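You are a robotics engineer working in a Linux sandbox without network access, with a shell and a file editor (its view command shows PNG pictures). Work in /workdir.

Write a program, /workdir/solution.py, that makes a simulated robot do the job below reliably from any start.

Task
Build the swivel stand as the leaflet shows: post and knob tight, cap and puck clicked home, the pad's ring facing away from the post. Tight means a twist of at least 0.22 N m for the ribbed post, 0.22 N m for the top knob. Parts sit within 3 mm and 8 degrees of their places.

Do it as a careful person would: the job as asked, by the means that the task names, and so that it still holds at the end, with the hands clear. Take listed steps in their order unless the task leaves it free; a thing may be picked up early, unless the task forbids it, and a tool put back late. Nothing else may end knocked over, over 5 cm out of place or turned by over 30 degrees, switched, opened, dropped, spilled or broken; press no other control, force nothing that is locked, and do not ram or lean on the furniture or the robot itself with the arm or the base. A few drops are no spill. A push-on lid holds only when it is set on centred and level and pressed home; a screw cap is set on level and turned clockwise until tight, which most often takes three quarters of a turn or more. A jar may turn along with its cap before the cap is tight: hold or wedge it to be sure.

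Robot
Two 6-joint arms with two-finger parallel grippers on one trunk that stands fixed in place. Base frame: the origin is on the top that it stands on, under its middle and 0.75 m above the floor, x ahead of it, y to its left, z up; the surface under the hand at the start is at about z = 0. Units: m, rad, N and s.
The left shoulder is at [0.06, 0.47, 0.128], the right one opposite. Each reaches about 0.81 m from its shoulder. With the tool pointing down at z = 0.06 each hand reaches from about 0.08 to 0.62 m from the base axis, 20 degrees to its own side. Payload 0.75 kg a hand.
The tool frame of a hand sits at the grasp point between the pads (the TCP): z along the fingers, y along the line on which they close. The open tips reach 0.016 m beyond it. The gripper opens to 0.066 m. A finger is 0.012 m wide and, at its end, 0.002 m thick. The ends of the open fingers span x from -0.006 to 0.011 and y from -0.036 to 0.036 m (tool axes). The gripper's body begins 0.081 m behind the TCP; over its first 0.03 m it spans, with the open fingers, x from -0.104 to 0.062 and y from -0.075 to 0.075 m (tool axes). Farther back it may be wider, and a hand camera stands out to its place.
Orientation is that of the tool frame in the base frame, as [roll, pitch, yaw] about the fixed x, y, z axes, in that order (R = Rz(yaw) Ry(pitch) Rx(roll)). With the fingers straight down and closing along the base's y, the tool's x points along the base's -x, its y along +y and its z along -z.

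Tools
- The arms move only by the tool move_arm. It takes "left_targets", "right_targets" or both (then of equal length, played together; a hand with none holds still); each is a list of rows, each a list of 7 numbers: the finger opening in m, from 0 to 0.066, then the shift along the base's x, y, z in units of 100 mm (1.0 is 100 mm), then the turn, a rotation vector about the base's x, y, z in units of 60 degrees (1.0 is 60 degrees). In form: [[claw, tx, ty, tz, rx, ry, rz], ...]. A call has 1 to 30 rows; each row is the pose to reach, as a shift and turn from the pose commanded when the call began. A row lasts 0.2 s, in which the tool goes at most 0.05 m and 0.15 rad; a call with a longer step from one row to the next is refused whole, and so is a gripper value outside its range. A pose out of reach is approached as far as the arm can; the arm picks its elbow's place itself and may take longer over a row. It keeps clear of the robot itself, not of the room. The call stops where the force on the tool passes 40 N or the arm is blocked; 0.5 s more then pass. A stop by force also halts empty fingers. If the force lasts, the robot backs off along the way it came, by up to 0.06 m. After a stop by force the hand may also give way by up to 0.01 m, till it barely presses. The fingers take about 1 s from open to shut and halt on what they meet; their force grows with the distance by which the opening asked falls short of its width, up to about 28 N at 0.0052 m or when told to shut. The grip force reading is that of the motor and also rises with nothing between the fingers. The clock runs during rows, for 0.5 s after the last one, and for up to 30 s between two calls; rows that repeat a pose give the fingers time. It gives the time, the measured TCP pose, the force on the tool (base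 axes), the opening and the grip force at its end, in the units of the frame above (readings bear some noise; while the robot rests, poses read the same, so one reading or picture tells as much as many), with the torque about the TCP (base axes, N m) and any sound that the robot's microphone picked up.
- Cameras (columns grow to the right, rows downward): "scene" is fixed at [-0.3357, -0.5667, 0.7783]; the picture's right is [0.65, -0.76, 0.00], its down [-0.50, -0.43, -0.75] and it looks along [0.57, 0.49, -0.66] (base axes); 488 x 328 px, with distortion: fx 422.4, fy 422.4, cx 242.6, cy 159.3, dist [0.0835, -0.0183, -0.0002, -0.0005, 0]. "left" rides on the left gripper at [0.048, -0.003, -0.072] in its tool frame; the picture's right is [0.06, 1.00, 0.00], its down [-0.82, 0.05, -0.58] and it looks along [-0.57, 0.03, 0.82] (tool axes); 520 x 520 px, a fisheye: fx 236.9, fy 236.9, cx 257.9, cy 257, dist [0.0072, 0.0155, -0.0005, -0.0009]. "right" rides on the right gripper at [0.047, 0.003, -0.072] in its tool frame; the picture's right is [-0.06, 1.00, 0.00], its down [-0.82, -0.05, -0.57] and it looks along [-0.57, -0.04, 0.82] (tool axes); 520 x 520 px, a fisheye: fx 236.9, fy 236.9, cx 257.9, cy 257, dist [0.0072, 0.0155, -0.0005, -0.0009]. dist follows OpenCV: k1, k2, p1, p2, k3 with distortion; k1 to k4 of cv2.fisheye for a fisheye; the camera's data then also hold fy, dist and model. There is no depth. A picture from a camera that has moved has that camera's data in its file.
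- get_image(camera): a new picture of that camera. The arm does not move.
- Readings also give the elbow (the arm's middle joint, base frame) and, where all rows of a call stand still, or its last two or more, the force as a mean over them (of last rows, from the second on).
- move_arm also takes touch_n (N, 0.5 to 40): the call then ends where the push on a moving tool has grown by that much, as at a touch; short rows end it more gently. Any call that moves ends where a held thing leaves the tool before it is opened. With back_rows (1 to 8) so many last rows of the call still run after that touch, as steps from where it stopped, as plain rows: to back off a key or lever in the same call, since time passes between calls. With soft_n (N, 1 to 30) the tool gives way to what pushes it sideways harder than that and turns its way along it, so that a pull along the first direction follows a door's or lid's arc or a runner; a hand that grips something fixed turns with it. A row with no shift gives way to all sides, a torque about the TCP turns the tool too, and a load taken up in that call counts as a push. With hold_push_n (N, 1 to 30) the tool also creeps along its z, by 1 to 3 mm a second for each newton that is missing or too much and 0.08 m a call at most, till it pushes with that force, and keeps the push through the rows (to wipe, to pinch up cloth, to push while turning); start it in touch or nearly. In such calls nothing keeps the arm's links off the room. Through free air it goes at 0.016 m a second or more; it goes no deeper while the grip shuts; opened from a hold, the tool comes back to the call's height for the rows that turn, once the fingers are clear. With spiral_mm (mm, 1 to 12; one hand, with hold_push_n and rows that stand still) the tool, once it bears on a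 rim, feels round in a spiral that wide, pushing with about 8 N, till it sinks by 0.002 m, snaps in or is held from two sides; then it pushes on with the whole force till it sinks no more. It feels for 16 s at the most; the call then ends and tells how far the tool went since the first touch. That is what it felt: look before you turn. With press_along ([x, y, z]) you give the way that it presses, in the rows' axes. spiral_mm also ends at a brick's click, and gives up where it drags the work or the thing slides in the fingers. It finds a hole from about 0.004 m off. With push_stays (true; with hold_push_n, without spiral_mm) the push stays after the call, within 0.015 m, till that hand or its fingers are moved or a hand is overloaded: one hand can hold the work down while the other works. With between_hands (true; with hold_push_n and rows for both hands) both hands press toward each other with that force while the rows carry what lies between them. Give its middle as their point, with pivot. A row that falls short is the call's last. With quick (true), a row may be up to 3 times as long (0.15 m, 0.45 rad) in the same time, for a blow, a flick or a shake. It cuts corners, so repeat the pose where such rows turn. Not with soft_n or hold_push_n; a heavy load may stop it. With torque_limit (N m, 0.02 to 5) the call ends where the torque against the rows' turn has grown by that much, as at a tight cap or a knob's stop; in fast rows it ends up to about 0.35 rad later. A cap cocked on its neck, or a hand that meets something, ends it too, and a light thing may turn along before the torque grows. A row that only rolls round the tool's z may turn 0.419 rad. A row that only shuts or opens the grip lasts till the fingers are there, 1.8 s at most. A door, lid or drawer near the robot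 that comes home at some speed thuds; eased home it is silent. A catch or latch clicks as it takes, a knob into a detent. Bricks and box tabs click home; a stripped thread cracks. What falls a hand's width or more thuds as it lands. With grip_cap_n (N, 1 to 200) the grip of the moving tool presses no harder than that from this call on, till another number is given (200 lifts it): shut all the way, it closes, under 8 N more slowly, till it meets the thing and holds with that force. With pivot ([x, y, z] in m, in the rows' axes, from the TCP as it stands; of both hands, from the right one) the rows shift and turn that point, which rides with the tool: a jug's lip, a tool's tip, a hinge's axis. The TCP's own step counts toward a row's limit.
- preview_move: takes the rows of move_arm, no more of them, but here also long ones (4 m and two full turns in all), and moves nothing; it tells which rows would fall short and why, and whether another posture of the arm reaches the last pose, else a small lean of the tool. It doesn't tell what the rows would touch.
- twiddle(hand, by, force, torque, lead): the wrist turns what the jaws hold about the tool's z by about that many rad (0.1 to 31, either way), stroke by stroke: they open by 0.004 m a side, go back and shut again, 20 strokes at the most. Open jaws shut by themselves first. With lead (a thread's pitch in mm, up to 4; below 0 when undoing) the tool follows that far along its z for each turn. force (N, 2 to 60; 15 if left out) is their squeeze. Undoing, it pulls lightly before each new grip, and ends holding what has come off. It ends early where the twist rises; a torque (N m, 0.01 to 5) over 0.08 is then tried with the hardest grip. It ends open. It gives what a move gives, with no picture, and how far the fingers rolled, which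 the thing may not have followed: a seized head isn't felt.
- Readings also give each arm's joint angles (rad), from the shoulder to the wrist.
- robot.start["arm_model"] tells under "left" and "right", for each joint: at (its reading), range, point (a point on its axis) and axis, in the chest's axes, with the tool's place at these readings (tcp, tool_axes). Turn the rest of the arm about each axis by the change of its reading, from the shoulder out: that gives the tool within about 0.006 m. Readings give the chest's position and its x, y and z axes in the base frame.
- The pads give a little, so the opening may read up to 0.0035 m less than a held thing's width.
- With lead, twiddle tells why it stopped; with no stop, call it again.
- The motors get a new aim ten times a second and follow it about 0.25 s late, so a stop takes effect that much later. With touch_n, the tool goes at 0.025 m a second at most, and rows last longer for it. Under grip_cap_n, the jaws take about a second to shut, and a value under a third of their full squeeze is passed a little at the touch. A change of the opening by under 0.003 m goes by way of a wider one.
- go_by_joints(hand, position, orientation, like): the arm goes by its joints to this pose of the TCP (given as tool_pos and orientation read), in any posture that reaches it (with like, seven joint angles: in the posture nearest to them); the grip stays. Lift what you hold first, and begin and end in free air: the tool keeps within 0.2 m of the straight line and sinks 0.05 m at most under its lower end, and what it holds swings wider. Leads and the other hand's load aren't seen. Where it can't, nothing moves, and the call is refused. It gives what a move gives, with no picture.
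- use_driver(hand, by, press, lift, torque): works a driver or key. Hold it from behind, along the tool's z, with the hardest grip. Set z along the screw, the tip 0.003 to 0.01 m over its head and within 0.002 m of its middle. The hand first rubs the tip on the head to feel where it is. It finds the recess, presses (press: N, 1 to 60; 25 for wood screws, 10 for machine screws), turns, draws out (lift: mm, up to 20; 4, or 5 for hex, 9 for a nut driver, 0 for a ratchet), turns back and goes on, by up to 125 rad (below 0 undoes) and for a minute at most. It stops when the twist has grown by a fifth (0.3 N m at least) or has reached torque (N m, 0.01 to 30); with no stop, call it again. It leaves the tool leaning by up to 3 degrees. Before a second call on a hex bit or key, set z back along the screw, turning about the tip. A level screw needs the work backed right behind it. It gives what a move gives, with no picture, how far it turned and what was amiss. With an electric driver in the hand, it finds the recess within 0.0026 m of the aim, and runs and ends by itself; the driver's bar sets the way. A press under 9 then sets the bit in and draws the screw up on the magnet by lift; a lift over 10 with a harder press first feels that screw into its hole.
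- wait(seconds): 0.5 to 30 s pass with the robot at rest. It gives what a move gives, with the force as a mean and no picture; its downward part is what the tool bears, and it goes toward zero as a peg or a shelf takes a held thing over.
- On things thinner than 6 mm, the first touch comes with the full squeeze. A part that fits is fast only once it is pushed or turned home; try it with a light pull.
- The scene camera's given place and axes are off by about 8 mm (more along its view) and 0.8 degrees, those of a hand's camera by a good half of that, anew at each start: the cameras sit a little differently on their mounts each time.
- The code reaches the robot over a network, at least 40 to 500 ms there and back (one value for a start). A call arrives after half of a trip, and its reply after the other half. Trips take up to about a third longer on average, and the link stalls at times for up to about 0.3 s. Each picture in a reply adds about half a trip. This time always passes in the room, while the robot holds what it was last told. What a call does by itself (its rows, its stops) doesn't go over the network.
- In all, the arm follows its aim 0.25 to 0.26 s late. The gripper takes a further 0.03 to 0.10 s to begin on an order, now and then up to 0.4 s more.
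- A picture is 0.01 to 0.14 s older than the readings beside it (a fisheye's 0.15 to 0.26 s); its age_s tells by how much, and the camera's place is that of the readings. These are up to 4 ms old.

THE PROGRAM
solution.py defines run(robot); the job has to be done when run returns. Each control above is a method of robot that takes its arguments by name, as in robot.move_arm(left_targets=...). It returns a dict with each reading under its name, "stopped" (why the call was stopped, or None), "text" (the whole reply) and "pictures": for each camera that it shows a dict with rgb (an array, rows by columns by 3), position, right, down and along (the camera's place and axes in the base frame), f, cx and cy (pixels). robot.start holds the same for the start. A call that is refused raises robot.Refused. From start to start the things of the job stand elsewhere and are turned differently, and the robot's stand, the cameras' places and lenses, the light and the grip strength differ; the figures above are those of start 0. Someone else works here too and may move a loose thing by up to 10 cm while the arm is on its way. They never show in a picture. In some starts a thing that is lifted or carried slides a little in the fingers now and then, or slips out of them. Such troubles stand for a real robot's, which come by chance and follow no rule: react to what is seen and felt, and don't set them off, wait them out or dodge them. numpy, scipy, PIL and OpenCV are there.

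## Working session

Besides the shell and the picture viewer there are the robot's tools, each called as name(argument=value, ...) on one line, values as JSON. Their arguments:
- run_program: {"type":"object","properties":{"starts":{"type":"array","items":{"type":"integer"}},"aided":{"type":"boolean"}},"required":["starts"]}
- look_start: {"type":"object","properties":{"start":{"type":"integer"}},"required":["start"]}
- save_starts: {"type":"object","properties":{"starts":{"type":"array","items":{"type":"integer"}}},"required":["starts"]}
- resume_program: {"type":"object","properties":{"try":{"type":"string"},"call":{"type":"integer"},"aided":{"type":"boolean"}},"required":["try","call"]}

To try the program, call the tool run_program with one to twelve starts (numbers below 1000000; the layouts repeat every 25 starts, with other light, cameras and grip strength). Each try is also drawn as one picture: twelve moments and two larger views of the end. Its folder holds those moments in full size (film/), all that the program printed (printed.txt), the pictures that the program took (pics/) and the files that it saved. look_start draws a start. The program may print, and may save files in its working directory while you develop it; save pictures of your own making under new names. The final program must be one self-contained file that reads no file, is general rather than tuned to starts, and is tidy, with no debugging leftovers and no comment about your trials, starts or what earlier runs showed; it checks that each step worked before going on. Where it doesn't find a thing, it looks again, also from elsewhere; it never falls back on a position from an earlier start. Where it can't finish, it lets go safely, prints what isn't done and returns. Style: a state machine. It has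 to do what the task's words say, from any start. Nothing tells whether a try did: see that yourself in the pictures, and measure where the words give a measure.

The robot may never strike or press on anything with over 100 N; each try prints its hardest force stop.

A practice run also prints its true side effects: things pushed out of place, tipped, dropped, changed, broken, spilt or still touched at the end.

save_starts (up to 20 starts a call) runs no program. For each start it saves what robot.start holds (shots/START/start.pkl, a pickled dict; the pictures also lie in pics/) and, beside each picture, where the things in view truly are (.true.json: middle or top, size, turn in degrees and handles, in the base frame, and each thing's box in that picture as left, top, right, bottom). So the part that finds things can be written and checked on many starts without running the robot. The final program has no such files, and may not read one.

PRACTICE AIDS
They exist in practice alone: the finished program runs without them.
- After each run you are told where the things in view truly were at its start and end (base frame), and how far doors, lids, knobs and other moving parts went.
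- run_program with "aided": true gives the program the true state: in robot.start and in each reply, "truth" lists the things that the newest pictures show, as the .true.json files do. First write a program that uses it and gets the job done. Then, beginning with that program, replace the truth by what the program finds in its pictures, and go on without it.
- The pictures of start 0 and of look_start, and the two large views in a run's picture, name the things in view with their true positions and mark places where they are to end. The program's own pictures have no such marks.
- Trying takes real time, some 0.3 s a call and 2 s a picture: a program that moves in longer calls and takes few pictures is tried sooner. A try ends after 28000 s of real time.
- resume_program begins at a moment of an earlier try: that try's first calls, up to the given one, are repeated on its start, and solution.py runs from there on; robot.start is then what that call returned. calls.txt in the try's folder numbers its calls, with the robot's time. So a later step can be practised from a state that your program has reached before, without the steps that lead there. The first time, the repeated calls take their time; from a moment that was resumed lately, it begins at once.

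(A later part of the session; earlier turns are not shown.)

```bash
cd /workdir && cat src/g_plan.py; cat tmp/mock.py tmp/mock2.py tmp/ed.py
```

```text
# ---------------------------------------------------------------- the leaflet's steps

ANY_TURN = tuple(range(0, 360, 15))
LEANS = (0, 10, -10, 20, -20, 30, -30, 40, -40)


@dataclass(frozen=True)
class Grip:
    """How a part is held: the finger tips' place on it and its width there (mm), and the hand's headings.
    Some grips will only do for carrying it, not for fitting it."""
    tips: tuple
    width: float
    headings: tuple = ANY_TURN
    most_lean: float = 40
    fits: bool = True

    @property
    def opening(self):
        return min(OPEN, (self.width + 20) * MM)

    def tool(self, heading, lean, screw=False):
        """The tool's pose in the part's frame; what is to be screwed is held on the wrist's axis."""
        rise = 5 * (np.cos(lean * DEG) + abs(np.sin(lean * DEG)))
        pinch = pose((np.array(self.tips) + rise * UP) * MM, rz(heading * DEG) @ ry(-lean * DEG) @ DOWN)
        return pinch @ pose((0 if screw else -3 * MM, 0, -11 * MM))


GRIPS = {
    "plate": [Grip((0, 0, 26), 21.5)], "slug": [Grip((0, 0, 6.5), 27)], "cover": [Grip((0, 0, 27), 40, most_lean=30)],
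    "trim": [Grip((0, 0, 2), 41)], "post": [Grip((0, 0, 20), 38)], "glide": [Grip((0, 0, 2), 38)],
    "collar": [Grip((0, 0, 6), 47, (5, 95, 185, 275))], "knob": [Grip((0, 0, 4), 37.5)],
    "cradle": [Grip((0, 0, 16), 35.5)], "puck": [Grip((0, 0, 5.5), 27.5)], "cap": [Grip((0, 0, 2.5), 17.5)],
    "link": [Grip((0, 0, 4), 21, (0, 180))] + [Grip((x, 0, 4), 17, (0, 180), fits=False) for x in (-45, -72)],
    "socket": [Grip((0, 0, 22), 20, (0, 180)), Grip((0, 0, 22), 31.5, (90, 270))],
    "pad": [Grip((0, 0, 103), 7.5, (0, 180))],
}
# The stand is carried by the topmost thing that is fixed to its plate, once the named part is on.
STAND_GRIPS = {"knob": Grip((0, 0, 127), 37.5), "post": Grip((0, 0, 123), 6.5), "cover": Grip((0, 0, 49), 6.5)}


@dataclass(eq=False)
class Step:
    """A part goes onto its carrier from above. Sizes in mm: its seat there, and the heights above the seat
    at which it has to find its way onto a pin or into a hole, and how far below the seat the hand aims."""
    name: str
    kind: str
    carrier: str
    seat: tuple
    entries: tuple
    turns: tuple = ANY_TURN
    fixing: str = "rests"
    push: float = 4
    body: Body = None
    done: bool = False
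    moves: int = 0
    setbacks: int = 0

    def nearest_seat(self, local):
        """The right pose on the carrier that is nearest to the given one."""
        yaws = [yaw_of(local)] if self.turns == ANY_TURN else np.array(self.turns) * DEG
        return pose(np.array(self.seat) * MM, rz(min(yaws, key=lambda yaw: abs(wrap(yaw - yaw_of(local))))))

    def sits(self, above=2.5):
        """Whether the part is square on its seat, or at most that many mm above it."""
        if not (self.body and self.body.parent and self.body.parent.kind == self.carrier):
            return False
        error = twist_between(self.nearest_seat(self.body.local), self.body.local)
        return norm(error[:2]) < 2.5 * MM and error[2] < above * MM and norm(error[3:]) < 7 * DEG


def leaflet_steps():
    return [Step(f"slug {k + 1}", "slug", "plate", (*at, 8), (4.5,)) for k, at in enumerate(POCKETS)] + [
        Step("cover", "cover", "plate", (0, 0, 5), (55, 24)),
        Step("trim ring", "trim", "plate", (0, 0, 39), (21, 6.5)),
        Step("post", "post", "plate", (0, 0, 47), (13,), fixing="screws"),
        Step("lower glide ring", "glide", "post", (0, 0, 40), (46, 32)),
        Step("collar", "collar", "post", (0, 0, 48), (38, 24)),
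        Step("upper glide ring", "glide", "post", (0, 0, 66), (20, 6)),
        Step("knob", "knob", "post", (0, 0, 73.7), (12.5,), fixing="screws"),
        Step("cradle", "cradle", "collar", (*ROUND_PIN, 10), (13,)),
        Step("link", "link", "collar", (*SQUARE_PIN, 10.3), (24, 15), turns=(0,)),
        Step("puck", "puck", "cradle", (0, 0, 21.5), (4,), fixing="clicks"),
        Step("cap", "cap", "collar", (*SQUARE_PIN, 26.3), (8,), fixing="clicks"),
        Step("socket", "socket", "link", (*LINK_PIN, 16), (12,), turns=(0, 180), push=-1),
        Step("pad", "pad", "socket", (0, 0, 14), (22,), turns=(0,), push=-1)]


# ---------------------------------------------------------------- keeping clear of things

WALL_X, WALL_Y = 0.705, 0.612
PASSING, CLOSE = 14 * MM, 2.5 * MM


def lattice(low, high, step):
    """Points on the surface of a box, from mm."""
    axes = [np.linspace(a, b, int(np.ceil((b - a) / step)) + 1) for a, b in zip(low, high)]
    points = np.array(list(itertools.product(*axes)))
    return points[(np.isclose(points, low) | np.isclose(points, high)).any(1)] * MM


HAND_BODY = np.vstack([lattice((-45, -80, -125), (66, 80, -76), 23), lattice((-130, -40, -160), (-45, 40, -76), 23),
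                       lattice((30, -22, -76), (72, 22, -54), 22), lattice((-50, -50, -250), (50, 50, -150), 50)])
FINGER_BODY = np.array([(x, y, 16 - back) for back in (0, 5, 11, 18, 26, 36, 48, 62, 78)
                        for x in np.linspace(-1.5 - 0.37 * back, 9 + 0.22 * back, 3)
                        for y in (0, min(2.5 + 0.47 * back, 40))]) * MM


def hand_points(opening):
    return np.vstack([HAND_BODY] + [finger_points(FINGER_BODY, opening, side) for side in (1, -1)])


def surface_points(solids):
    return np.vstack([s.points(np.c_[rim, np.full(len(rim), level), np.zeros(len(rim))])[0]
                      for s in solids for rim in [s.rim(0.012)] for level in (0, 1)])


def clearance(points, bodies, far=0.05):
    """The least distance from the points to the bodies, the walls, the mast and the arms' feet."""
    least = min(far, WALL_X - points[:, 0].max(), WALL_Y - points[:, 1].max())
    low, high = points.min(0) - far, points.max(0) + far
    for body in bodies + FURNITURE:
        T = body.T
        box_corners = apply(T, body.corners)
        first, last = box_corners.min(0), box_corners.max(0)
        if (first < high).all() and (last > low).all():
            near = points[((points > first - far) & (points < last + far)).all(1)]
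            for solid in body.solids:
                least = solid.distance(apply(inverse(T @ solid.frame), near)).min(initial=least)
    return least


FURNITURE = [Body("mast", [disc(56, 0, 30, DARK), disc(32, 0, 1000, DARK)], pose())] + [
    Body("foot", [box((102, 102), 75, 0, 20, DARK), disc(72, 0, 170, DARK)], pose(SHOULDER[hand] * [1, 1, 0])) for hand in HANDS]


def posture_margin(arm, q):
    """Below zero where a joint is beyond its limit or the upper arm leans back too near the wall."""
    corner = SHOULDER[arm.hand] + rz(SIDE[arm.hand] * q[0])[:, 0] * 0.3 * np.sin(q[1])
    return min((q - JOINT_MIN).min(), (JOINT_MAX - q).min(), 10 * (WALL_Y - 0.065 - corner[1]))


def pose_cost(arm, T, rise, points, obstacles, reserve=1.0):
    """How awkward it is to come down from that far above onto the pose T; infinite where it can't be done
    with some reach and room in reserve."""
    postures = [arm.joints(shifted(T, height * UP)) for height in (0, rise)]
    margin = min(posture_margin(arm, q) for q in postures)
    if margin < 0.06 * reserve:
        return np.inf
    placed = apply(T, points)
    room = clearance(np.vstack([placed + height * UP for height in np.arange(0, rise + 0.01, 0.015)]), obstacles)
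    if room < CLOSE * reserve or placed[:, 2].min() < 0:
        return np.inf
    return 0.25 * abs(postures[0][5]) + abs(postures[0][3]) + 6 * max(0, 0.35 - margin) + 120 * max(0, 0.012 - room)


def hand_pose(hand, x, y, z, heading, lean=0):
    """A pose of the left hand with the fingers down, or its mirror image for the right."""
    return pose((x, -SIDE[hand] * y, z), rz(-SIDE[hand] * heading * DEG) @ ry(-lean * DEG) @ DOWN)


def find_route(arm, goal, points, obstacles, floor):
    """Joint angles along a way to the goal on which the points of the hand stay clear, or None. Ways that
    cross the table above the height floor are preferred."""
    start, dice = arm.T, np.random.default_rng(0)
    wanted = min([PASSING] + [clearance(apply(T, points), obstacles) - MM for T in (start, goal)])
    least_margin = min(0, posture_margin(arm, arm.q))

    def raised(T, height):
        return shifted(T, max(0, height - T[2, 3]) * UP)

    def detour():
        share, bearing, reach = dice.uniform(), dice.uniform(0, 1.5), dice.uniform(0.28, 0.48)
        via = hand_pose(arm.hand, 0.06 + reach * np.cos(bearing), 0.47 - reach * np.sin(bearing), dice.uniform(0.08, 0.3), -bearing / DEG)
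        roll = SIDE[arm.hand] * (share * arm.q[5] + (1 - share) * arm.joints(goal)[5])
        return [shifted(start, dice.choice([0, 0.04, 0.1]) * UP), via @ pose(R=rz(roll)),
                shifted(goal, dice.choice([0, 0.04, 0.1]) * UP), goal]

    def length(way):
        places = np.array([T[:3, 3] for T in [start] + way])
        legs, too_low = np.diff(places, axis=0), np.minimum(places[1:, 2], places[:-1, 2]) < floor + hang
        return norm(legs).sum() + 0.05 * len(way) + (too_low & (norm(legs[:, :2]) > 0.03)).any()

    hang = start[2, 3] - apply(start, points)[:, 2].min()
    ways = [[raised(start, z), raised(goal, z), goal] for z in np.arange(min(start[2, 3], goal[2, 3]), 0.32, 0.02)]
    for way in sorted(ways + [detour() for _ in range(250)], key=length):
        path = [arm.q]
        for T in way:
            path += arm.line(path[-1], T)
        if min(posture_margin(arm, q) for q in path) >= least_margin:
            swept = np.vstack([apply(arm.true_pose(q), points) for q in path])
            if swept[:, 2].min() > min(0.008, apply(start, points)[:, 2].min() - MM) and clearance(swept, obstacles, PASSING) >= wanted:
                return path[1:]
    return None
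import sys; sys.path.insert(0,'/workdir')
import dev, json, collections
from dev import *
REF=pickle.load(open('/workdir/runs/014_start5/ck_37.pkl','rb'))
def layout(s):
    T=[]; src=[json.load(open(f))['things'] for f in glob.glob(f'/workdir/shots/{s}/pics/*.true.json')]
    if os.path.exists(f'/workdir/shots/{s}/full.json'): src=[json.load(open(f'/workdir/shots/{s}/full.json'))]
    for things in src:
        for t in things:
            if not any(u['name']==t['name'] and norm(np.array(u['centre'])-t['centre'])<.01 for u in T): T.append(t)
    return T
class Mock:
    class Refused(Exception): pass
    def __init__(s,st,chaos):
        s.r0=pickle.load(open(f'/workdir/shots/{st}/start.pkl','rb')); s.T={h:readpose(s.r0,h) for h in HANDS}; s.w={h:OPEN for h in HANDS}; s.n=0; s.clock=0; s.truth=None; s.turned=collections.Counter(); s.job=None; s.q={}; s.tq=0.1
        s.start=s.reply(); s.start['pictures']=s.r0['pictures']; s.rng=np.random.default_rng(st+100*chaos); s.chaos=chaos; s.photos=0
    def reply(s,stopped=None):
        r=dict(stopped=stopped,text='a click',clock=s.clock,heard='snap'+('pop' if s.job and s.job.move and s.job.move.body.kind in('socket','pad') else ''))
        for h in HANDS:
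            a=joints_for(h,s.T[h]); s.q[h]=np.clip(s.q.get(h,a),a-SLACK,a+SLACK); T=forward(h,s.q[h])
            r.update({h+'_tool_pos':T[:3,3],h+'_orientation':Rotation.from_matrix(T[:3,:3]).as_euler('xyz'),h+'_grip_width':s.w[h],h+'_force':[0,0,0],h+'_torque':[0,0,s.tq]})
        return r
    def go_by_joints(s,hand,position,orientation,like):
        s.n+=1; s.T[hand]=pose(position,Rotation.from_euler('xyz',orientation).as_matrix()); return s.reply()
    def move_arm(s,**kw):
        s.n+=1; (k,rows),=[x for x in kw.items() if 'targets' in x[0]]; h=k[:-8]; T0=s.T[h]; assert 0<len(rows)<=30; stop=None
        for i,w in enumerate(np.array(rows)):
            T=nudged(T0,np.r_[w[1:4]/10,w[4:]*60*DEG]); d=twist_between(s.T[h],T); roll=d[3:]@T[:3,2]
            assert norm(d[:3])<=.05 and (norm(d[3:])<=.15 or norm(d[3:])<min(.419,abs(roll)+.002)),d
            assert joint_margin(h,T)>-0.12,(h,joints_for(h,T))
            s.T[h]=T; m=s.job.move; a=joints_for(h,T); s.q[h]=np.clip(s.q[h],a-SLACK,a+SLACK)
            s.w[h]=w[0] if w[0] or not m else m.grip.width*MM
            if not w[0] and m and m.step and m.step.fixing=='screws' and norm(d[:3])<1e-4: s.turned[m.body.kind]+=roll; s.tq=.1 if s.turned[m.body.kind]<20 else .6
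            if s.chaos and s.rng.uniform()<0.002: stop='stopped by chaos'; break
        s.clock+=.2*len(rows)+.8
        return s.reply(stop)
dev.find_mount=lambda p,given,o: given
Arm.press=lambda s,f: s.play(s.timed([np.r_[(s.q+s.bias)[:5],s.aim[5]]],.3))
dev.checkpoint=lambda *a: None
class MJ(Job):
    def look(s,arm):
        R=arm.robot; R.photos+=1; R.n+=1
        for b in s.missed():
            if R.rng.uniform()<.5: b.missed=False
        if R.chaos and R.rng.uniform()<0.03:
            roots=[b for b in s.world.bodies if not b.parent and b.kind in GRIPS]; b=s.part('plate') if R.rng.uniform()<.5 and not s.part('plate').parent else roots[R.rng.integers(len(roots))]; old=b.local
            for _ in range(20):
                b.local=shifted(old,rz(R.rng.uniform(0,7))[:,0]*R.rng.uniform(.03,.1))
                if clearance(apply(b.T,surface_points(b.solids)),s.others(b))>.01 and clearance(apply(arm.T,hand_points(arm.width)),s.world.group(b))>.005: s.log.append(f'<{b.kind} moved>'); break
                b.local=old
        return {b:0.8 for b in s.world.bodies}
    def take(s):
        m=s.move; s.log.append(f"{m.body.kind}{'' if m.step else '>'}:{m.arm.hand[0]}{round(tilt_of(m.tool)/DEG) or ''}"); return super().take()
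def trial(st,chaos=0):
    R=Mock(st,chaos); ROBOT[:]=[R]; J=R.job=MJ(R); J.log=[]; W=J.world; T=layout(st)
    dev.note=lambda *a: J.log.append('!'+str(a[1])[:45]) if a[0]=='SETBACK' else None
    dev.print=lambda *a: J.log.append(' '.join(map(str,a)))
    for b in truth_bodies(T):
        if b.kind=='pad': h=Body('holder',SHAPES['holder'],None); W.put(h,None,standing(b.T),spread(1)); W.put(b,h,pose(7*MM*UP),spread(1))
        else: W.put(b,None,b.T,spread(1))
    lf=[t for t in T if 'leaflet' in t['name']]; L=REF.part('leaflet').T
    if lf: L=pose(np.r_[lf[0]['centre'][:2],0],rz((lf[0]['yaw']+96)*DEG))@pose((-.601,.001,0))@L
    W.put(Body('leaflet',SHAPES['leaflet'],None),None,L,spread(1))
    for k in (collections.Counter(sum(KIT,()))-collections.Counter(b.kind for b in W.bodies)).elements():
        J.log.append('?'+k); b=Body(k,SHAPES[k],None)
        if k=='holder': W.put(b,None,REF.part('holder').T,spread(1)); W.put(Body('pad',SHAPES['pad'],None),b,pose(7*MM*UP),spread(1)); continue
        while True:
            b.local=shifted(REF.part(k).T,np.r_[R.rng.normal(0,.05,2),0])
            if clearance(apply(b.T,surface_points(b.solids)),W.bodies)>.03: break
        W.put(b,None,b.local,spread(1))
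    t=time.time(); work(R,J,J.plan)
    print(st,f'cpu {time.time()-t:.0f} sim {R.clock:.0f} calls {R.n} ph {R.photos}',J.site[:2],' '.join(J.log),flush=True)
if __name__=='__main__':
    for st in eval(sys.argv[1]): trial(st,int((sys.argv+[0])[2]))
import sys; sys.path.insert(0,'/workdir/tmp')
from mock import *
def from_ck(path,chaos=0,state='plan'):
    J=pickle.load(open(path,'rb')); J.__class__=MJ; st=int(path.split('start')[1].split('/')[0]); R=Mock(st%25,chaos); ROBOT[:]=[R]; R.job=J; J.log=[]; J.clues=[]
    for old,new in zip(J.steps,leaflet_steps()):
        for k in ('seat','entries','turns','fixing','carrier','push'): setattr(old,k,getattr(new,k))
    for b in J.world.bodies: b.solids=SHAPES[b.kind]
    for a in J.arms: a.robot=R; R.T[a.hand]=forward(a.hand,a.q); R.q[a.hand]=a.q; a.aim=a.q.copy(); a.bias[:]=0; a.slack=SLACK.copy(); R.w[a.hand]=a.width
    def note(*a):
        if a[0]=='SETBACK' and J.log[-1:]!=['!'+str(a[1])[:45]]: J.log.append('!'+str(a[1])[:45])
        assert len(J.log)<90,J.log
    dev.note=note; dev.print=lambda *a: J.log.append(' '.join(map(str,a)))
    t=time.time(); work(R,J,getattr(J,state))
    print(st,f'cpu {time.time()-t:.0f} sim {R.clock:.0f}',J.site[:2],' '.join(J.log),flush=True); return J
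if __name__=='__main__': from_ck(sys.argv[1])
def sub(path, old, new, count=1):
    path='/workdir/src/'+path if '/' not in path else path
    s=open(path).read(); assert old in s,(path,old); open(path,'w').write(s.replace(old,new,count))
def between(path, a, b, new):
    path='/workdir/src/'+path if '/' not in path else path
    s=open(path).read(); i=s.index(a); j=s.index(b,i) if b else len(s); open(path,'w').write(s[:i]+new+s[j:])
```

run_program(starts=[0,1,2,3,4,6,7,13], aided=true)

```text
start 0: the program ran to its end; ended at 1220 s after 800 calls; force stops 0; side effects: sw pad is still touched; picture: runs/021_start0/film.png
truly, at the start (base frame, m): round base plate middle [0.176, 0.155, 0.03], turned -30.0 degrees; steel slug middle [0.379, 0.02, 0.007], turned -6.0 degrees; steel slug middle [0.446, 0.084, 0.007], turned 88.0 degrees; steel slug middle [0.316, 0.169, 0.007], turned -134.0 degrees; steel slug middle [0.3, 0.231, 0.007], turned 4.0 degrees; base cover middle [0.227, 0.424, 0.017], turned 110.0 degrees; silver trim ring middle [0.297, -0.039, 0.004], turned 21.0 degrees; white glide ring middle [0.224, -0.02, 0.004], turned -34.0 degrees; white glide ring middle [0.373, -0.062, 0.004], turned 168.0 degrees; two armed collar middle [0.288, -0.217, 0.017], turned 165.0 degrees; pinned link middle [0.536, -0.378, 0.014], turned -73.0 degrees; pad socket middle [0.2, -0.091, 0.018], turned -76.0 degrees; ring marked pad middle [0.405, -0.343, 0.069], turned -90.0 degrees; watch cradle middle [0.198, -0.247, 0.013], turned 81.0 degrees; ribbed post middle [0.318, 0.045, 0.043], turned 18.0 degrees; top knob middle [0.44, -0.175, 0.01], turned 149.0 degrees
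truly, at the end (base frame, m): round base plate middle [0.187, -0.008, 0.03], turned -39.0 degrees; base cover middle [0.187, -0.008, 0.022], turned 34.0 degrees; silver trim ring middle [0.186, -0.008, 0.043], turned 59.0 degrees; white glide ring middle [0.186, -0.008, 0.117], turned -38.0 degrees; white glide ring middle [0.187, -0.008, 0.091], turned 178.0 degrees; two armed collar middle [0.202, -0.01, 0.112], turned -16.0 degrees; pinned link middle [0.177, -0.041, 0.119], turned -19.0 degrees; pad socket middle [0.145, 0.009, 0.037], turned -108.0 degrees; ring marked pad middle [0.078, -0.014, 0.134], turned 99.0 degrees; watch cradle middle [0.232, 0.022, 0.118], turned 95.0 degrees; ribbed post middle [0.187, -0.008, 0.09], turned -33.0 degrees; top knob middle [0.187, -0.008, 0.131], turned 142.0 degrees; red pin cap middle [0.219, -0.055, 0.127], turned 49.0 degrees; white watch puck middle [0.232, 0.022, 0.132], turned 149.0 degrees; spare link middle [0.32, -0.785, 0.008], turned 4.0 degrees; lead hank middle [0.461, -0.78, 0.011], turned -5.0 degrees
Not done: []

start 1: the program ran to its end; ended at 1612 s after 862 calls; force stops 1, the hardest at 42 N; side effects: none; picture: runs/021_start1/film.png
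truly, at the start (base frame, m): round base plate middle [0.392, 0.036, 0.03], turned 174.0 degrees; steel slug middle [0.208, 0.173, 0.007], turned -177.0 degrees; steel slug middle [0.262, 0.221, 0.007], turned -149.0 degrees; steel slug middle [0.262, 0.115, 0.007], turned 103.0 degrees; steel slug middle [0.151, 0.007, 0.007], turned 18.0 degrees; base cover middle [0.309, 0.423, 0.017], turned 131.0 degrees; silver trim ring middle [0.275, 0.286, 0.004], turned 152.0 degrees; white glide ring middle [0.083, -0.117, 0.004], turned 90.0 degrees; white glide ring middle [0.449, -0.227, 0.004], turned -179.0 degrees; two armed collar middle [0.315, -0.166, 0.017], turned 130.0 degrees; pinned link middle [0.208, -0.395, 0.014], turned -108.0 degrees; pad socket middle [0.41, -0.084, 0.018], turned -64.0 degrees; ring marked pad middle [0.405, -0.343, 0.069], turned -90.0 degrees; watch cradle middle [0.52, -0.334, 0.013], turned 179.0 degrees; ribbed post middle [0.117, 0.181, 0.043], turned 135.0 degrees; top knob middle [0.33, -0.276, 0.01], turned -149.0 degrees
truly, at the end (base frame, m): round base plate middle [0.351, 0.078, 0.03], turned 137.0 degrees; base cover middle [0.351, 0.078, 0.022], turned 55.0 degrees; silver trim ring middle [0.351, 0.079, 0.043], turned 92.0 degrees; two armed collar middle [0.363, 0.069, 0.112], turned -51.0 degrees; pinned link middle [0.208, -0.395, 0.014], turned -108.0 degrees; pad socket middle [0.41, -0.084, 0.018], turned -64.0 degrees; ring marked pad middle [0.405, -0.343, 0.069], turned -90.0 degrees; watch cradle middle [0.52, -0.334, 0.013], turned 179.0 degrees; ribbed post middle [0.351, 0.078, 0.09], turned 103.0 degrees; top knob middle [0.351, 0.078, 0.131], turned -133.0 degrees; red pin cap middle [0.29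, -0.379, 0.006], turned 46.0 degrees; white watch puck middle [0.405, 0.21, 0.006], turned -54.0 degrees; spare link middle [0.32, -0.785, 0.008], turned 4.0 degrees; lead hank middle [0.461, -0.78, 0.011], turned -5.0 degrees
The knob can't be found.
Not done: ['knob', 'cradle', 'link', 'puck', 'cap', 'socket', 'pad']

start 2: the program ran to its end; ended at 1568 s after 872 calls; force stops 0; side effects: none; picture: runs/021_start2/film.png
truly, at the start (base frame, m): round base plate middle [0.35, -0.02, 0.03], turned 176.0 degrees; steel slug middle [0.413, 0.213, 0.007], turned 89.0 degrees; steel slug middle [0.452, 0.262, 0.007], turned 67.0 degrees; steel slug middle [0.126, 0.004, 0.007], turned -96.0 degrees; steel slug middle [0.228, 0.113, 0.007], turned -94.0 degrees; base cover middle [0.208, 0.365, 0.017], turned 97.0 degrees; silver trim ring middle [0.166, -0.092, 0.004], turned -109.0 degrees; white glide ring middle [0.329, -0.26, 0.004], turned -33.0 degrees; white glide ring middle [0.237, -0.13, 0.004], turned 16.0 degrees; two armed collar middle [0.535, -0.32, 0.017], turned -44.0 degrees; pinned link middle [0.451, -0.53, 0.014], turned -125.0 degrees; pad socket middle [0.434, -0.166, 0.018], turned 120.0 degrees; ring marked pad middle [0.405, -0.393, 0.069], turned -90.0 degrees; watch cradle middle [0.141, -0.361, 0.013], turned 30.0 degrees; ribbed post middle [0.365, 0.129, 0.043], turned -168.0 degrees; top knob middle [0.119, -0.283, 0.01], turned -90.0 degrees
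truly, at the end (base frame, m): round base plate middle [0.242, -0.035, 0.03], turned -172.0 degrees; base cover middle [0.242, -0.035, 0.022], turned -4.0 degrees; silver trim ring middle [0.242, -0.035, 0.043], turned -112.0 degrees; white glide ring middle [0.242, -0.034, 0.117], turned 1.0 degrees; white glide ring middle [0.243, -0.035, 0.091], turned 37.0 degrees; two armed collar middle [0.258, -0.038, 0.112], turned -23.0 degrees; pinned link middle [0.229, -0.067, 0.118], turned -23.0 degrees; pad socket middle [0.159, -0.079, 0.014], turned 168.0 degrees; ring marked pad middle [0.142, -0.15, 0.004], turned 158.0 degrees; watch cradle middle [0.292, -0.009, 0.118], turned -37.0 degrees; ribbed post middle [0.242, -0.035, 0.09], turned 147.0 degrees; top knob middle [0.242, -0.035, 0.131], turned -110.0 degrees; red pin cap middle [0.27, -0.085, 0.127], turned 79.0 degrees; white watch puck middle [0.292, -0.009, 0.132], turned -101.0 degrees; spare link middle [0.32, -0.835, 0.008], turned 4.0 degrees; lead hank middle [0.461, -0.83, 0.011], turned -5.0 degrees
The pad can't be found.
Not done: ['pad']

start 3: the program ran to its end; ended at 1268 s after 804 calls; force stops 1, the hardest at 55 N; side effects: none; picture: runs/021_start3/film.png
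truly, at the start (base frame, m): round base plate middle [0.311, 0.035, 0.03], turned 32.0 degrees; steel slug middle [0.307, 0.328, 0.007], turned -65.0 degrees; steel slug middle [0.535, 0.278, 0.007], turned 54.0 degrees; steel slug middle [0.296, 0.173, 0.007], turned -87.0 degrees; steel slug middle [0.398, 0.226, 0.007], turned 150.0 degrees; base cover middle [0.435, 0.455, 0.017], turned -177.0 degrees; silver trim ring middle [0.189, 0.329, 0.004], turned -164.0 degrees; white glide ring middle [0.115, -0.06, 0.004], turned -65.0 degrees; white glide ring middle [0.271, 0.252, 0.004], turned 104.0 degrees; two armed collar middle [0.296, -0.169, 0.017], turned -62.0 degrees; pinned link middle [0.203, -0.209, 0.014], turned -92.0 degrees; pad socket middle [0.399, -0.118, 0.018], turned -20.0 degrees; ring marked pad middle [0.405, -0.343, 0.069], turned -90.0 degrees; watch cradle middle [0.136, -0.336, 0.013], turned -93.0 degrees; ribbed post middle [0.167, 0.098, 0.043], turned 104.0 degrees; top knob middle [0.317, -0.32, 0.01], turned -106.0 degrees
truly, at the end (base frame, m): round base plate middle [0.241, -0.01, 0.03], turned 30.0 degrees; base cover middle [0.241, -0.011, 0.022], turned 105.0 degrees; silver trim ring middle [0.241, -0.01, 0.043], turned 151.0 degrees; white glide ring middle [0.241, -0.01, 0.091], turned -80.0 degrees; white glide ring middle [0.241, -0.01, 0.117], turned 139.0 degrees; two armed collar middle [0.256, -0.015, 0.112], turned -29.0 degrees; pinned link middle [0.224, -0.042, 0.117], turned -29.0 degrees; pad socket middle [0.183, -0.021, 0.135], turned -29.0 degrees; ring marked pad middle [0.18, -0.021, 0.194], turned 150.0 degrees; watch cradle middle [0.293, 0.01, 0.118], turned -9.0 degrees; ribbed post middle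 [0.241, -0.01, 0.09], turned 79.0 degrees; top knob middle [0.241, -0.01, 0.131], turned 113.0 degrees; red pin cap middle [0.263, -0.063, 0.128], turned 114.0 degrees; white watch puck middle [0.293, 0.01, 0.132], turned 153.0 degrees; spare link middle [0.32, -0.785, 0.008], turned 4.0 degrees; lead hank middle [0.461, -0.78, 0.011], turned -5.0 degrees
Not done: []

start 4: the program ran to its end; ended at 2080 s after 1150 calls; force stops 0; side effects: none; picture: runs/021_start4/film.png
truly, at the start (base frame, m): round base plate middle [0.308, 0.009, 0.03], turned -91.0 degrees; steel slug middle [0.365, 0.389, 0.007], turned 8.0 degrees; steel slug middle [0.145, 0.102, 0.007], turned 26.0 degrees; steel slug middle [0.202, 0.021, 0.007], turned 128.0 degrees; steel slug middle [0.436, 0.138, 0.007], turned 116.0 degrees; base cover middle [0.133, 0.313, 0.017], turned -105.0 degrees; silver trim ring middle [0.316, 0.125, 0.004], turned 117.0 degrees; white glide ring middle [0.111, -0.282, 0.004], turned -32.0 degrees; white glide ring middle [0.122, -0.04, 0.004], turned 86.0 degrees; two armed collar middle [0.478, -0.23, 0.017], turned -89.0 degrees; pinned link middle [0.325, -0.262, 0.014], turned 24.0 degrees; pad socket middle [0.413, -0.121, 0.018], turned -173.0 degrees; ring marked pad middle [0.405, -0.393, 0.069], turned -90.0 degrees; watch cradle middle [0.243, -0.383, 0.013], turned -29.0 degrees; ribbed post middle [0.427, 0.362, 0.043], turned 66.0 degrees; top knob middle [0.262, -0.141, 0.01], turned 38.0 degrees
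truly, at the end (base frame, m): round base plate middle [0.246, -0.019, 0.03], turned -124.0 degrees; base cover middle [0.246, -0.019, 0.022], turned -129.0 degrees; silver trim ring middle [0.246, -0.02, 0.043], turned 100.0 degrees; white glide ring middle [0.246, -0.019, 0.117], turned -50.0 degrees; white glide ring middle [0.246, -0.02, 0.091], turned 66.0 degrees; two armed collar middle [0.262, -0.024, 0.112], turned -25.0 degrees; pinned link middle [0.231, -0.051, 0.118], turned -27.0 degrees; pad socket middle [0.191, -0.031, 0.137], turned 153.0 degrees; ring marked pad middle [0.19, -0.03, 0.196], turned -26.0 degrees; watch cradle middle [0.296, 0.003, 0.118], turned 123.0 degrees; ribbed post middle [0.246, -0.019, 0.09], turned -16.0 degrees; top knob middle [0.246, -0.019, 0.131], turned 148.0 degrees; red pin cap middle [0.271, -0.071, 0.127], turned 174.0 degrees; white watch puck middle [0.296, 0.003, 0.132], turned 29.0 degrees; spare link middle [0.32, -0.835, 0.008], turned 4.0 degrees
Not done: []

start 6: the program ran to its end; ended at 1632 s after 836 calls; force stops 0; side effects: none; picture: runs/021_start6/film.png
truly, at the start (base frame, m): round base plate middle [0.307, 0.028, 0.03], turned -90.0 degrees; steel slug middle [0.282, -0.138, 0.007], turned 121.0 degrees; steel slug middle [0.098, 0.256, 0.007], turned -59.0 degrees; steel slug middle [0.183, -0.037, 0.007], turned -35.0 degrees; steel slug middle [0.139, 0.039, 0.007], turned -130.0 degrees; base cover middle [0.383, 0.414, 0.017], turned 128.0 degrees; silver trim ring middle [0.281, 0.205, 0.004], turned -149.0 degrees; white glide ring middle [0.369, -0.172, 0.004], turned 118.0 degrees; white glide ring middle [0.229, -0.378, 0.004], turned 100.0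 degrees; two armed collar middle [0.051, -0.113, 0.017], turned -6.0 degrees; pinned link middle [0.303, -0.311, 0.014], turned 178.0 degrees; pad socket middle [0.353, -0.241, 0.018], turned -13.0 degrees; ring marked pad middle [0.405, -0.343, 0.069], turned -90.0 degrees; watch cradle middle [0.523, -0.256, 0.013], turned 143.0 degrees; ribbed post middle [0.372, 0.142, 0.043], turned -117.0 degrees; top knob middle [0.125, -0.244, 0.01], turned 124.0 degrees
truly, at the end (base frame, m): round base plate middle [0.225, -0.029, 0.03], turned -109.0 degrees; base cover middle [0.225, -0.029, 0.022], turned 62.0 degrees; two armed collar middle [0.241, -0.032, 0.112], turned -23.0 degrees; pinned link middle [0.211, -0.061, 0.118], turned -23.0 degrees; pad socket middle [0.169, -0.044, 0.138], turned -23.0 degrees; ring marked pad middle [0.405, -0.343, 0.069], turned -90.0 degrees; watch cradle middle [0.275, -0.004, 0.118], turned -180.0 degrees; ribbed post middle [0.225, -0.029, 0.09], turned -156.0 degrees; top knob middle [0.225, -0.029, 0.131], turned 108.0 degrees; red pin cap middle [0.252, -0.079, 0.127], turned -54.0 degrees; white watch puck middle [0.275, -0.004, 0.132], turned 6.0 degrees; spare link middle [0.32, -0.785, 0.008], turned 4.0 degrees; lead hank middle [0.461, -0.78, 0.011], turned -5.0 degrees
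The pad can't be found.
Not done: ['pad']

start 7: the program ran to its end; ended at 1414 s after 877 calls; force stops 8, the hardest at 59 N; side effects: sw puck is still touched; picture: runs/021_start7/film.png
truly, at the start (base frame, m): round base plate middle [0.278, -0.009, 0.03], turned 1.0 degrees; steel slug middle [0.431, 0.141, 0.007], turned 48.0 degrees; steel slug middle [0.475, 0.273, 0.007], turned -172.0 degrees; steel slug middle [0.4, -0.053, 0.007], turned -65.0 degrees; steel slug middle [0.174, 0.15, 0.007], turned 23.0 degrees; base cover middle [0.251, 0.406, 0.017], turned -160.0 degrees; silver trim ring middle [0.43, 0.075, 0.004], turned 179.0 degrees; white glide ring middle [0.085, 0.024, 0.004], turned -43.0 degrees; white glide ring middle [0.26, 0.15, 0.004], turned -60.0 degrees; two armed collar middle [0.154, -0.35, 0.017], turned -2.0 degrees; pinned link middle [0.35, -0.285, 0.014], turned -89.0 degrees; pad socket middle [0.24, -0.123, 0.018], turned -74.0 degrees; ring marked pad middle [0.405, -0.343, 0.069], turned -90.0 degrees; watch cradle middle [0.275, -0.207, 0.013], turned 33.0 degrees; ribbed post middle [0.385, 0.239, 0.043], turned -96.0 degrees; top knob middle [0.346, -0.142, 0.01], turned -66.0 degrees
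truly, at the end (base frame, m): round base plate middle [0.224, -0.091, 0.03], turned -88.0 degrees; base cover middle [0.224, -0.091, 0.022], turned 66.0 degrees; silver trim ring middle [0.223, -0.091, 0.043], turned 89.0 degrees; white glide ring middle [0.224, -0.091, 0.117], turned -155.0 degrees; two armed collar middle [0.225, -0.107, 0.112], turned -97.0 degrees; pinned link middle [0.188, -0.087, 0.118], turned -97.0 degrees; pad socket middle [0.113, -0.214, 0.018], turned -105.0 degrees; ring marked pad middle [0.405, -0.343, 0.069], turned -90.0 degrees; watch cradle middle [0.261, -0.132, 0.118], turned -40.0 degrees; ribbed post middle [0.224, -0.091, 0.09], turned 116.0 degrees; top knob middle [0.224, -0.091, 0.131], turned -145.0 degrees; red pin cap middle [0.428, -0.235, 0.006], turned 3.0 degrees; white watch puck middle [0.17, -0.327, 0.008], turned -149.0 degrees

start 13: the program ran to its end; ended at 2062 s after 1026 calls; force stops 7, the hardest at 60 N; side effects: none; picture: runs/021_start13/film.png
truly, at the start (base frame, m): round base plate middle [0.256, 0.081, 0.03], turned 56.0 degrees; steel slug middle [0.264, 0.261, 0.007], turned -67.0 degrees; steel slug middle [0.325, -0.053, 0.007], turned -136.0 degrees; steel slug middle [0.37, 0.229, 0.007], turned -37.0 degrees; steel slug middle [0.41, -0.026, 0.007], turned -157.0 degrees; base cover middle [0.441, 0.434, 0.017], turned 118.0 degrees; silver trim ring middle [0.152, 0.305, 0.004], turned 84.0 degrees; white glide ring middle [0.494, -0.194, 0.004], turned 92.0 degrees; white glide ring middle [0.431, -0.143, 0.004], turned -99.0 degrees; two armed collar middle [0.309, -0.229, 0.017], turned 169.0 degrees; pinned link middle [0.584, -0.217, 0.014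], turned 39.0 degrees; pad socket middle [0.514, -0.331, 0.018], turned -156.0 degrees; ring marked pad middle [0.405, -0.343, 0.069], turned -90.0 degrees; watch cradle middle [0.239, -0.364, 0.013], turned -35.0 degrees; ribbed post middle [0.082, 0.242, 0.043], turned 164.0 degrees; top knob middle [0.079, -0.121, 0.01], turned 4.0 degrees
truly, at the end (base frame, m): round base plate middle [0.2, -0.078, 0.037], turned -43.0 degrees; base cover middle [0.201, -0.078, 0.03], turned -47.0 degrees; silver trim ring middle [0.199, -0.078, 0.05], turned 10.0 degrees; white glide ring middle [0.191, -0.074, 0.124], turned 87.0 degrees; white glide ring middle [0.194, -0.075, 0.098], turned -166.0 degrees; two armed collar middle [0.193, -0.091, 0.12], turned -95.0 degrees; pinned link middle [0.155, -0.071, 0.121], turned -95.0 degrees; pad socket middle [0.514, -0.331, 0.018], turned -156.0 degrees; ring marked pad middle [0.405, -0.343, 0.069], turned -90.0 degrees; watch cradle middle [0.229, -0.114, 0.13], turned -85.0 degrees; ribbed post middle [0.194, -0.075, 0.097], turned 59.0 degrees; top knob middle [0.189, -0.074, 0.138], turned -113.0 degrees; white watch puck middle [0.632, 0.632, 0.014], turned 56.0 degrees; swivel stand leaflet middle [0.586, 0.097, 0.133], turned -87.0 degrees
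```

```bash
cd /workdir; sed -n '1~20p' tmp/mem.log | cut -c1-110; for s in 0 1 2 3 4 6 7 13; do echo "== $s"; grep -a -E "SETBACK|TEXT" runs/021_start$s/notes.txt | cut -c1-130 | uniq -c -f1 | head -40; done
```

```text
18:07:01 Mem: 3984 324 3582 13 299 3660 0.28 0.11 0.10 3/128 4552
18:17:02 Mem: 3984 1497 2280 13 432 2487 0.22 1.30 1.01 1/168 4752
18:27:03 Mem: 3984 1532 2276 13 406 2452 0.29 0.41 0.65 1/167 4874
18:37:03 Mem: 3984 1538 2381 13 297 2446 0.18 0.18 0.40 4/166 4995
18:47:03 Mem: 3984 1209 2694 13 316 2775 0.56 0.40 0.39 2/159 5137
18:57:03 Mem: 3984 631 3358 13 230 3352 0.12 0.23 0.31 2/138 5287
19:07:04 Mem: 3984 602 3400 13 211 3382 0.31 0.19 0.22 2/135 5417
== 0
      2 [633]       TEXT heard: snap
      1 [677]       TEXT heard: pop
      1 [681]       TEXT heard: thud
      1 [683] SETBACK the socket does not sit right
      1 [691]       TEXT heard: snap
      2 [697] SETBACK the socket is not where it was
      1 [729]       TEXT heard: pop
      2 [731] SETBACK the socket sticks on its way down
      1 [765]       TEXT heard: snap
== 1
      1 [55] SETBACK the plate is not where it was
      1 [189]       TEXT stopped in row 7 (left hand): the held thing left the tool; the commanded pose is now the measured one
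      1 [189] SETBACK the left arm stopped in row 7 (left hand): the held thing left the tool; the commanded pose is now the measured one
      1 [379]       TEXT stopped in row 8 (right hand): the held thing left the tool; the commanded pose is now the measured one
      1 [379] SETBACK the right arm stopped in row 8 (right hand): the held thing left the tool; the commanded pose is now the measured on
      1 [391]       TEXT stopped in row 8 (right hand): the held thing left the tool; the commanded pose is now the measured one
      1 [391] SETBACK the right arm stopped in row 8 (right hand): the held thing left the tool; the commanded pose is now the measured on
      1 [592]       TEXT stopped in row 5 (right hand): the force on the tool passed its limit at 42 N (the readings are from after the st
      1 [592] SETBACK the right arm stopped in row 5 (right hand): the force on the tool passed its limit at 42 N (the readings are from a
      1 [632]       TEXT stopped in row 1 (right hand): the held thing left the tool; the commanded pose is now the measured one
      1 [632] SETBACK the right arm stopped in row 1 (right hand): the held thing left the tool; the commanded pose is now the measured on
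      1 [655]       TEXT stopped in row 4 (right hand): the held thing left the tool; the commanded pose is now the measured one
      1 [655] SETBACK the right arm stopped in row 4 (right hand): the held thing left the tool; the commanded pose is now the measured on
      1 [818] SETBACK the knob does not sit right
== 2
      2 [715]       TEXT heard: snap
      1 [796]       TEXT heard: pop
      1 [800] SETBACK the pad does not sit right
      1 [804]       TEXT heard: thud, thud
      1 [830]       TEXT heard: snap
== 3
      1 [39] SETBACK the plate is not where it was
      1 [181] SETBACK the slug 4 does not go on
      1 [363]       TEXT stopped in row 8 (right hand): the held thing left the tool; the commanded pose is now the measured one
      1 [363] SETBACK the right arm stopped in row 8 (right hand): the held thing left the tool; the commanded pose is now the measured on
      1 [587]       TEXT stopped in row 5 (right hand): the force on the tool passed its limit at 55 N (the readings are from after the st
      1 [587] SETBACK the right arm stopped in row 5 (right hand): the force on the tool passed its limit at 55 N (the readings are from a
      1 [605]       TEXT heard: thud
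      1 [607] SETBACK the cradle does not sit right
      1 [611] SETBACK the cradle is not where it was
      1 [650] SETBACK the link is not where it was
      2 [695]       TEXT heard: snap
      1 [751]       TEXT heard: pop
      1 [753]       TEXT heard: snap
== 4
      1 [77] SETBACK the stand is not where it was
      3 [276] SETBACK the cover does not go on
      2 [910] SETBACK the cradle does not go on
      2 [1054]       TEXT heard: snap
      1 [1090] SETBACK the stand is not where it was
      1 [1115] SETBACK the fingers missed the pad
== 6
      1 [617]       TEXT stopped in row 9 (right hand): the held thing left the tool; the commanded pose is now the measured one
      1 [617] SETBACK the right arm stopped in row 9 (right hand): the held thing left the tool; the commanded pose is now the measured on
      1 [718] SETBACK the puck does not go on
      2 [728]       TEXT heard: snap
      1 [771]       TEXT heard: pop
      1 [785]       TEXT heard: snap
      1 [796]       TEXT stopped in row 8 (right hand): the held thing left the tool; the commanded pose is now the measured one
      1 [796] SETBACK the right arm stopped in row 8 (right hand): the held thing left the tool; the commanded pose is now the measured on
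== 7
      1 [648] SETBACK the link does not go on
      3 [728] SETBACK the puck does not go on
      1 [846]       TEXT stopped in row 3 (right hand): the force on the tool passed its limit at 50 N (the readings are from after the st
      1 [846] SETBACK the right arm stopped in row 3 (right hand): the force on the tool passed its limit at 50 N (the readings are from a
      1 [851]       TEXT right hand out of reach, approached as far as the arm can: row 13 (row 13: the arm would meet the robot's body; s
      1 [852] SETBACK the stand is not where it was
      1 [854]       TEXT right hand out of reach, approached as far as the arm can: row 2 (row 2: the arm would meet the robot's body; sho
      1 [855] SETBACK the puck can't be brought to its place as it is held
      1 [856]       TEXT stopped in row 6 (right hand): the force on the tool passed its limit at 50 N (the readings are from after the st
      1 [856] SETBACK the right arm stopped in row 6 (right hand): the force on the tool passed its limit at 50 N (the readings are from a
      1 [858]       TEXT right hand out of reach, approached as far as the arm can: row 4 (row 4: the arm would meet the robot's body; sho
      1 [859] SETBACK it found no way there; nothing moved
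      1 [861]       TEXT right hand out of reach, approached as far as the arm can: row 4 (row 4: the arm would meet the robot's body; sho
      1 [862] SETBACK it found no way there; nothing moved
      1 [864]       TEXT right hand out of reach, approached as far as the arm can: row 5 (row 5: the arm would meet the robot's body; sho
      1 [864]       TEXT stopped in row 6 (right hand): the force on the tool passed its limit at 55 N (the readings are from after the st
      1 [864] SETBACK the right arm stopped in row 6 (right hand): the force on the tool passed its limit at 55 N (the readings are from a
      1 [866]       TEXT stopped in row 4 (right hand): the force on the tool passed its limit at 48 N (the readings are from after the st
      1 [866] SETBACK the right arm stopped in row 4 (right hand): the force on the tool passed its limit at 48 N (the readings are from a
      1 [868]       TEXT stopped in row 3 (right hand): the force on the tool passed its limit at 52 N (the readings are from after the st
      1 [868] SETBACK the right arm stopped in row 3 (right hand): the force on the tool passed its limit at 52 N (the readings are from a
      1 [870]       TEXT stopped in row 3 (right hand): the force on the tool passed its limit at 52 N (the readings are from after the st
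      1 [870] SETBACK the right arm stopped in row 3 (right hand): the force on the tool passed its limit at 52 N (the readings are from a
      1 [872]       TEXT stopped in row 3 (right hand): the force on the tool passed its limit at 59 N (the readings are from after the st
      1 [872] SETBACK the right arm stopped in row 3 (right hand): the force on the tool passed its limit at 59 N (the readings are from a
      1 [874]       TEXT stopped in row 3 (right hand): the force on the tool passed its limit at 48 N (the readings are from after the st
      1 [874] SETBACK the right arm stopped in row 3 (right hand): the force on the tool passed its limit at 48 N (the readings are from a
      1 [874] SETBACK it found no way there; nothing moved
== 13
      6 [669] SETBACK the puck does not go on
      1 [956] SETBACK the puck is not seen in the fingers
      1 [963]       TEXT stopped in row 3 (right hand): the force on the tool passed its limit at 45 N (the readings are from after the st
      1 [963] SETBACK the right arm stopped in row 3 (right hand): the force on the tool passed its limit at 45 N (the readings are from a
      1 [968]       TEXT stopped in row 11 (right hand): the force on the tool passed its limit at 47 N (the readings are from after the s
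      1 [968] SETBACK the right arm stopped in row 11 (right hand): the force on the tool passed its limit at 47 N (the readings are from 
      1 [973]       TEXT stopped in row 17 (right hand): the force on the tool passed its limit at 51 N (the readings are from after the s
      1 [973] SETBACK the right arm stopped in row 17 (right hand): the force on the tool passed its limit at 51 N (the readings are from 
      1 [977]       TEXT stopped (right hand): the force on the tool passed its limit at 60 N (the readings are from after the stop); the 
      1 [978]       TEXT right hand out of reach, approached as far as the arm can: row 4 (row 4: joint 5 at its end (1 is at the shoulder
      1 [980]       TEXT right hand out of reach, approached as far as the arm can: row 2 (row 2: joint 5 at its end (1 is at the shoulder
      1 [981]       TEXT right hand out of reach, approached as far as the arm can: row 1 (row 1: joint 5 at its end (1 is at the shoulder
      1 [982]       TEXT heard: thud
      1 [985]       TEXT right hand out of reach, approached as far as the arm can: row 1 (row 1: joint 5 at its end (1 is at the shoulder
      1 [986]       TEXT stopped in row 12 (right hand): the force on the tool passed its limit at 40 N (the readings are from after the s
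      1 [986] SETBACK the left arm stopped in row 12 (right hand): the force on the tool passed its limit at 40 N (the readings are from a
      1 [990]       TEXT right hand out of reach, approached as far as the arm can: row 1 (row 1: joint 5 at its end (1 is at the shoulder
      1 [990] SETBACK it found no way there; nothing moved
      1 [994]       TEXT right hand out of reach, approached as far as the arm can: row 2 (row 2: joint 5 at its end (1 is at the shoulder
      1 [996]       TEXT stopped in row 6 (left hand): the force on the tool passed its limit at 41 N (the readings are from after the sto
      1 [996] SETBACK the left arm stopped in row 6 (left hand): the force on the tool passed its limit at 41 N (the readings are from aft
      1 [1000]       TEXT right hand out of reach, approached as far as the arm can: row 4 (row 4: joint 5 at its end (1 is at the shoulde
      1 [1005]       TEXT right hand out of reach, approached as far as the arm can: row 6 (row 6: the arm is stretched; short by 0.012 m 
      1 [1007]       TEXT right hand out of reach, approached as far as the arm can: row 2 (row 2: the arm is stretched; short by 0.027 m 
      2 [1011]       TEXT right hand out of reach, approached as far as the arm can: row 1 (row 1: the arm is stretched; short by 0.008 m 
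      1 [1015]       TEXT right hand out of reach, approached as far as the arm can: row 1 (row 1: the arm is stretched; short by 0.006 m 
      1 [1016]       TEXT left hand out of reach, approached as far as the arm can: row 10 (row 10: the arm would meet the other arm; shor
      1 [1019]       TEXT stopped in row 7 (right hand): the force on the tool passed its limit at 46 N (the readings are from after the s
      1 [1019] SETBACK the right arm stopped in row 7 (right hand): the force on the tool passed its limit at 46 N (the readings are from 
      2 [1023] SETBACK it found no way there; nothing moved
```

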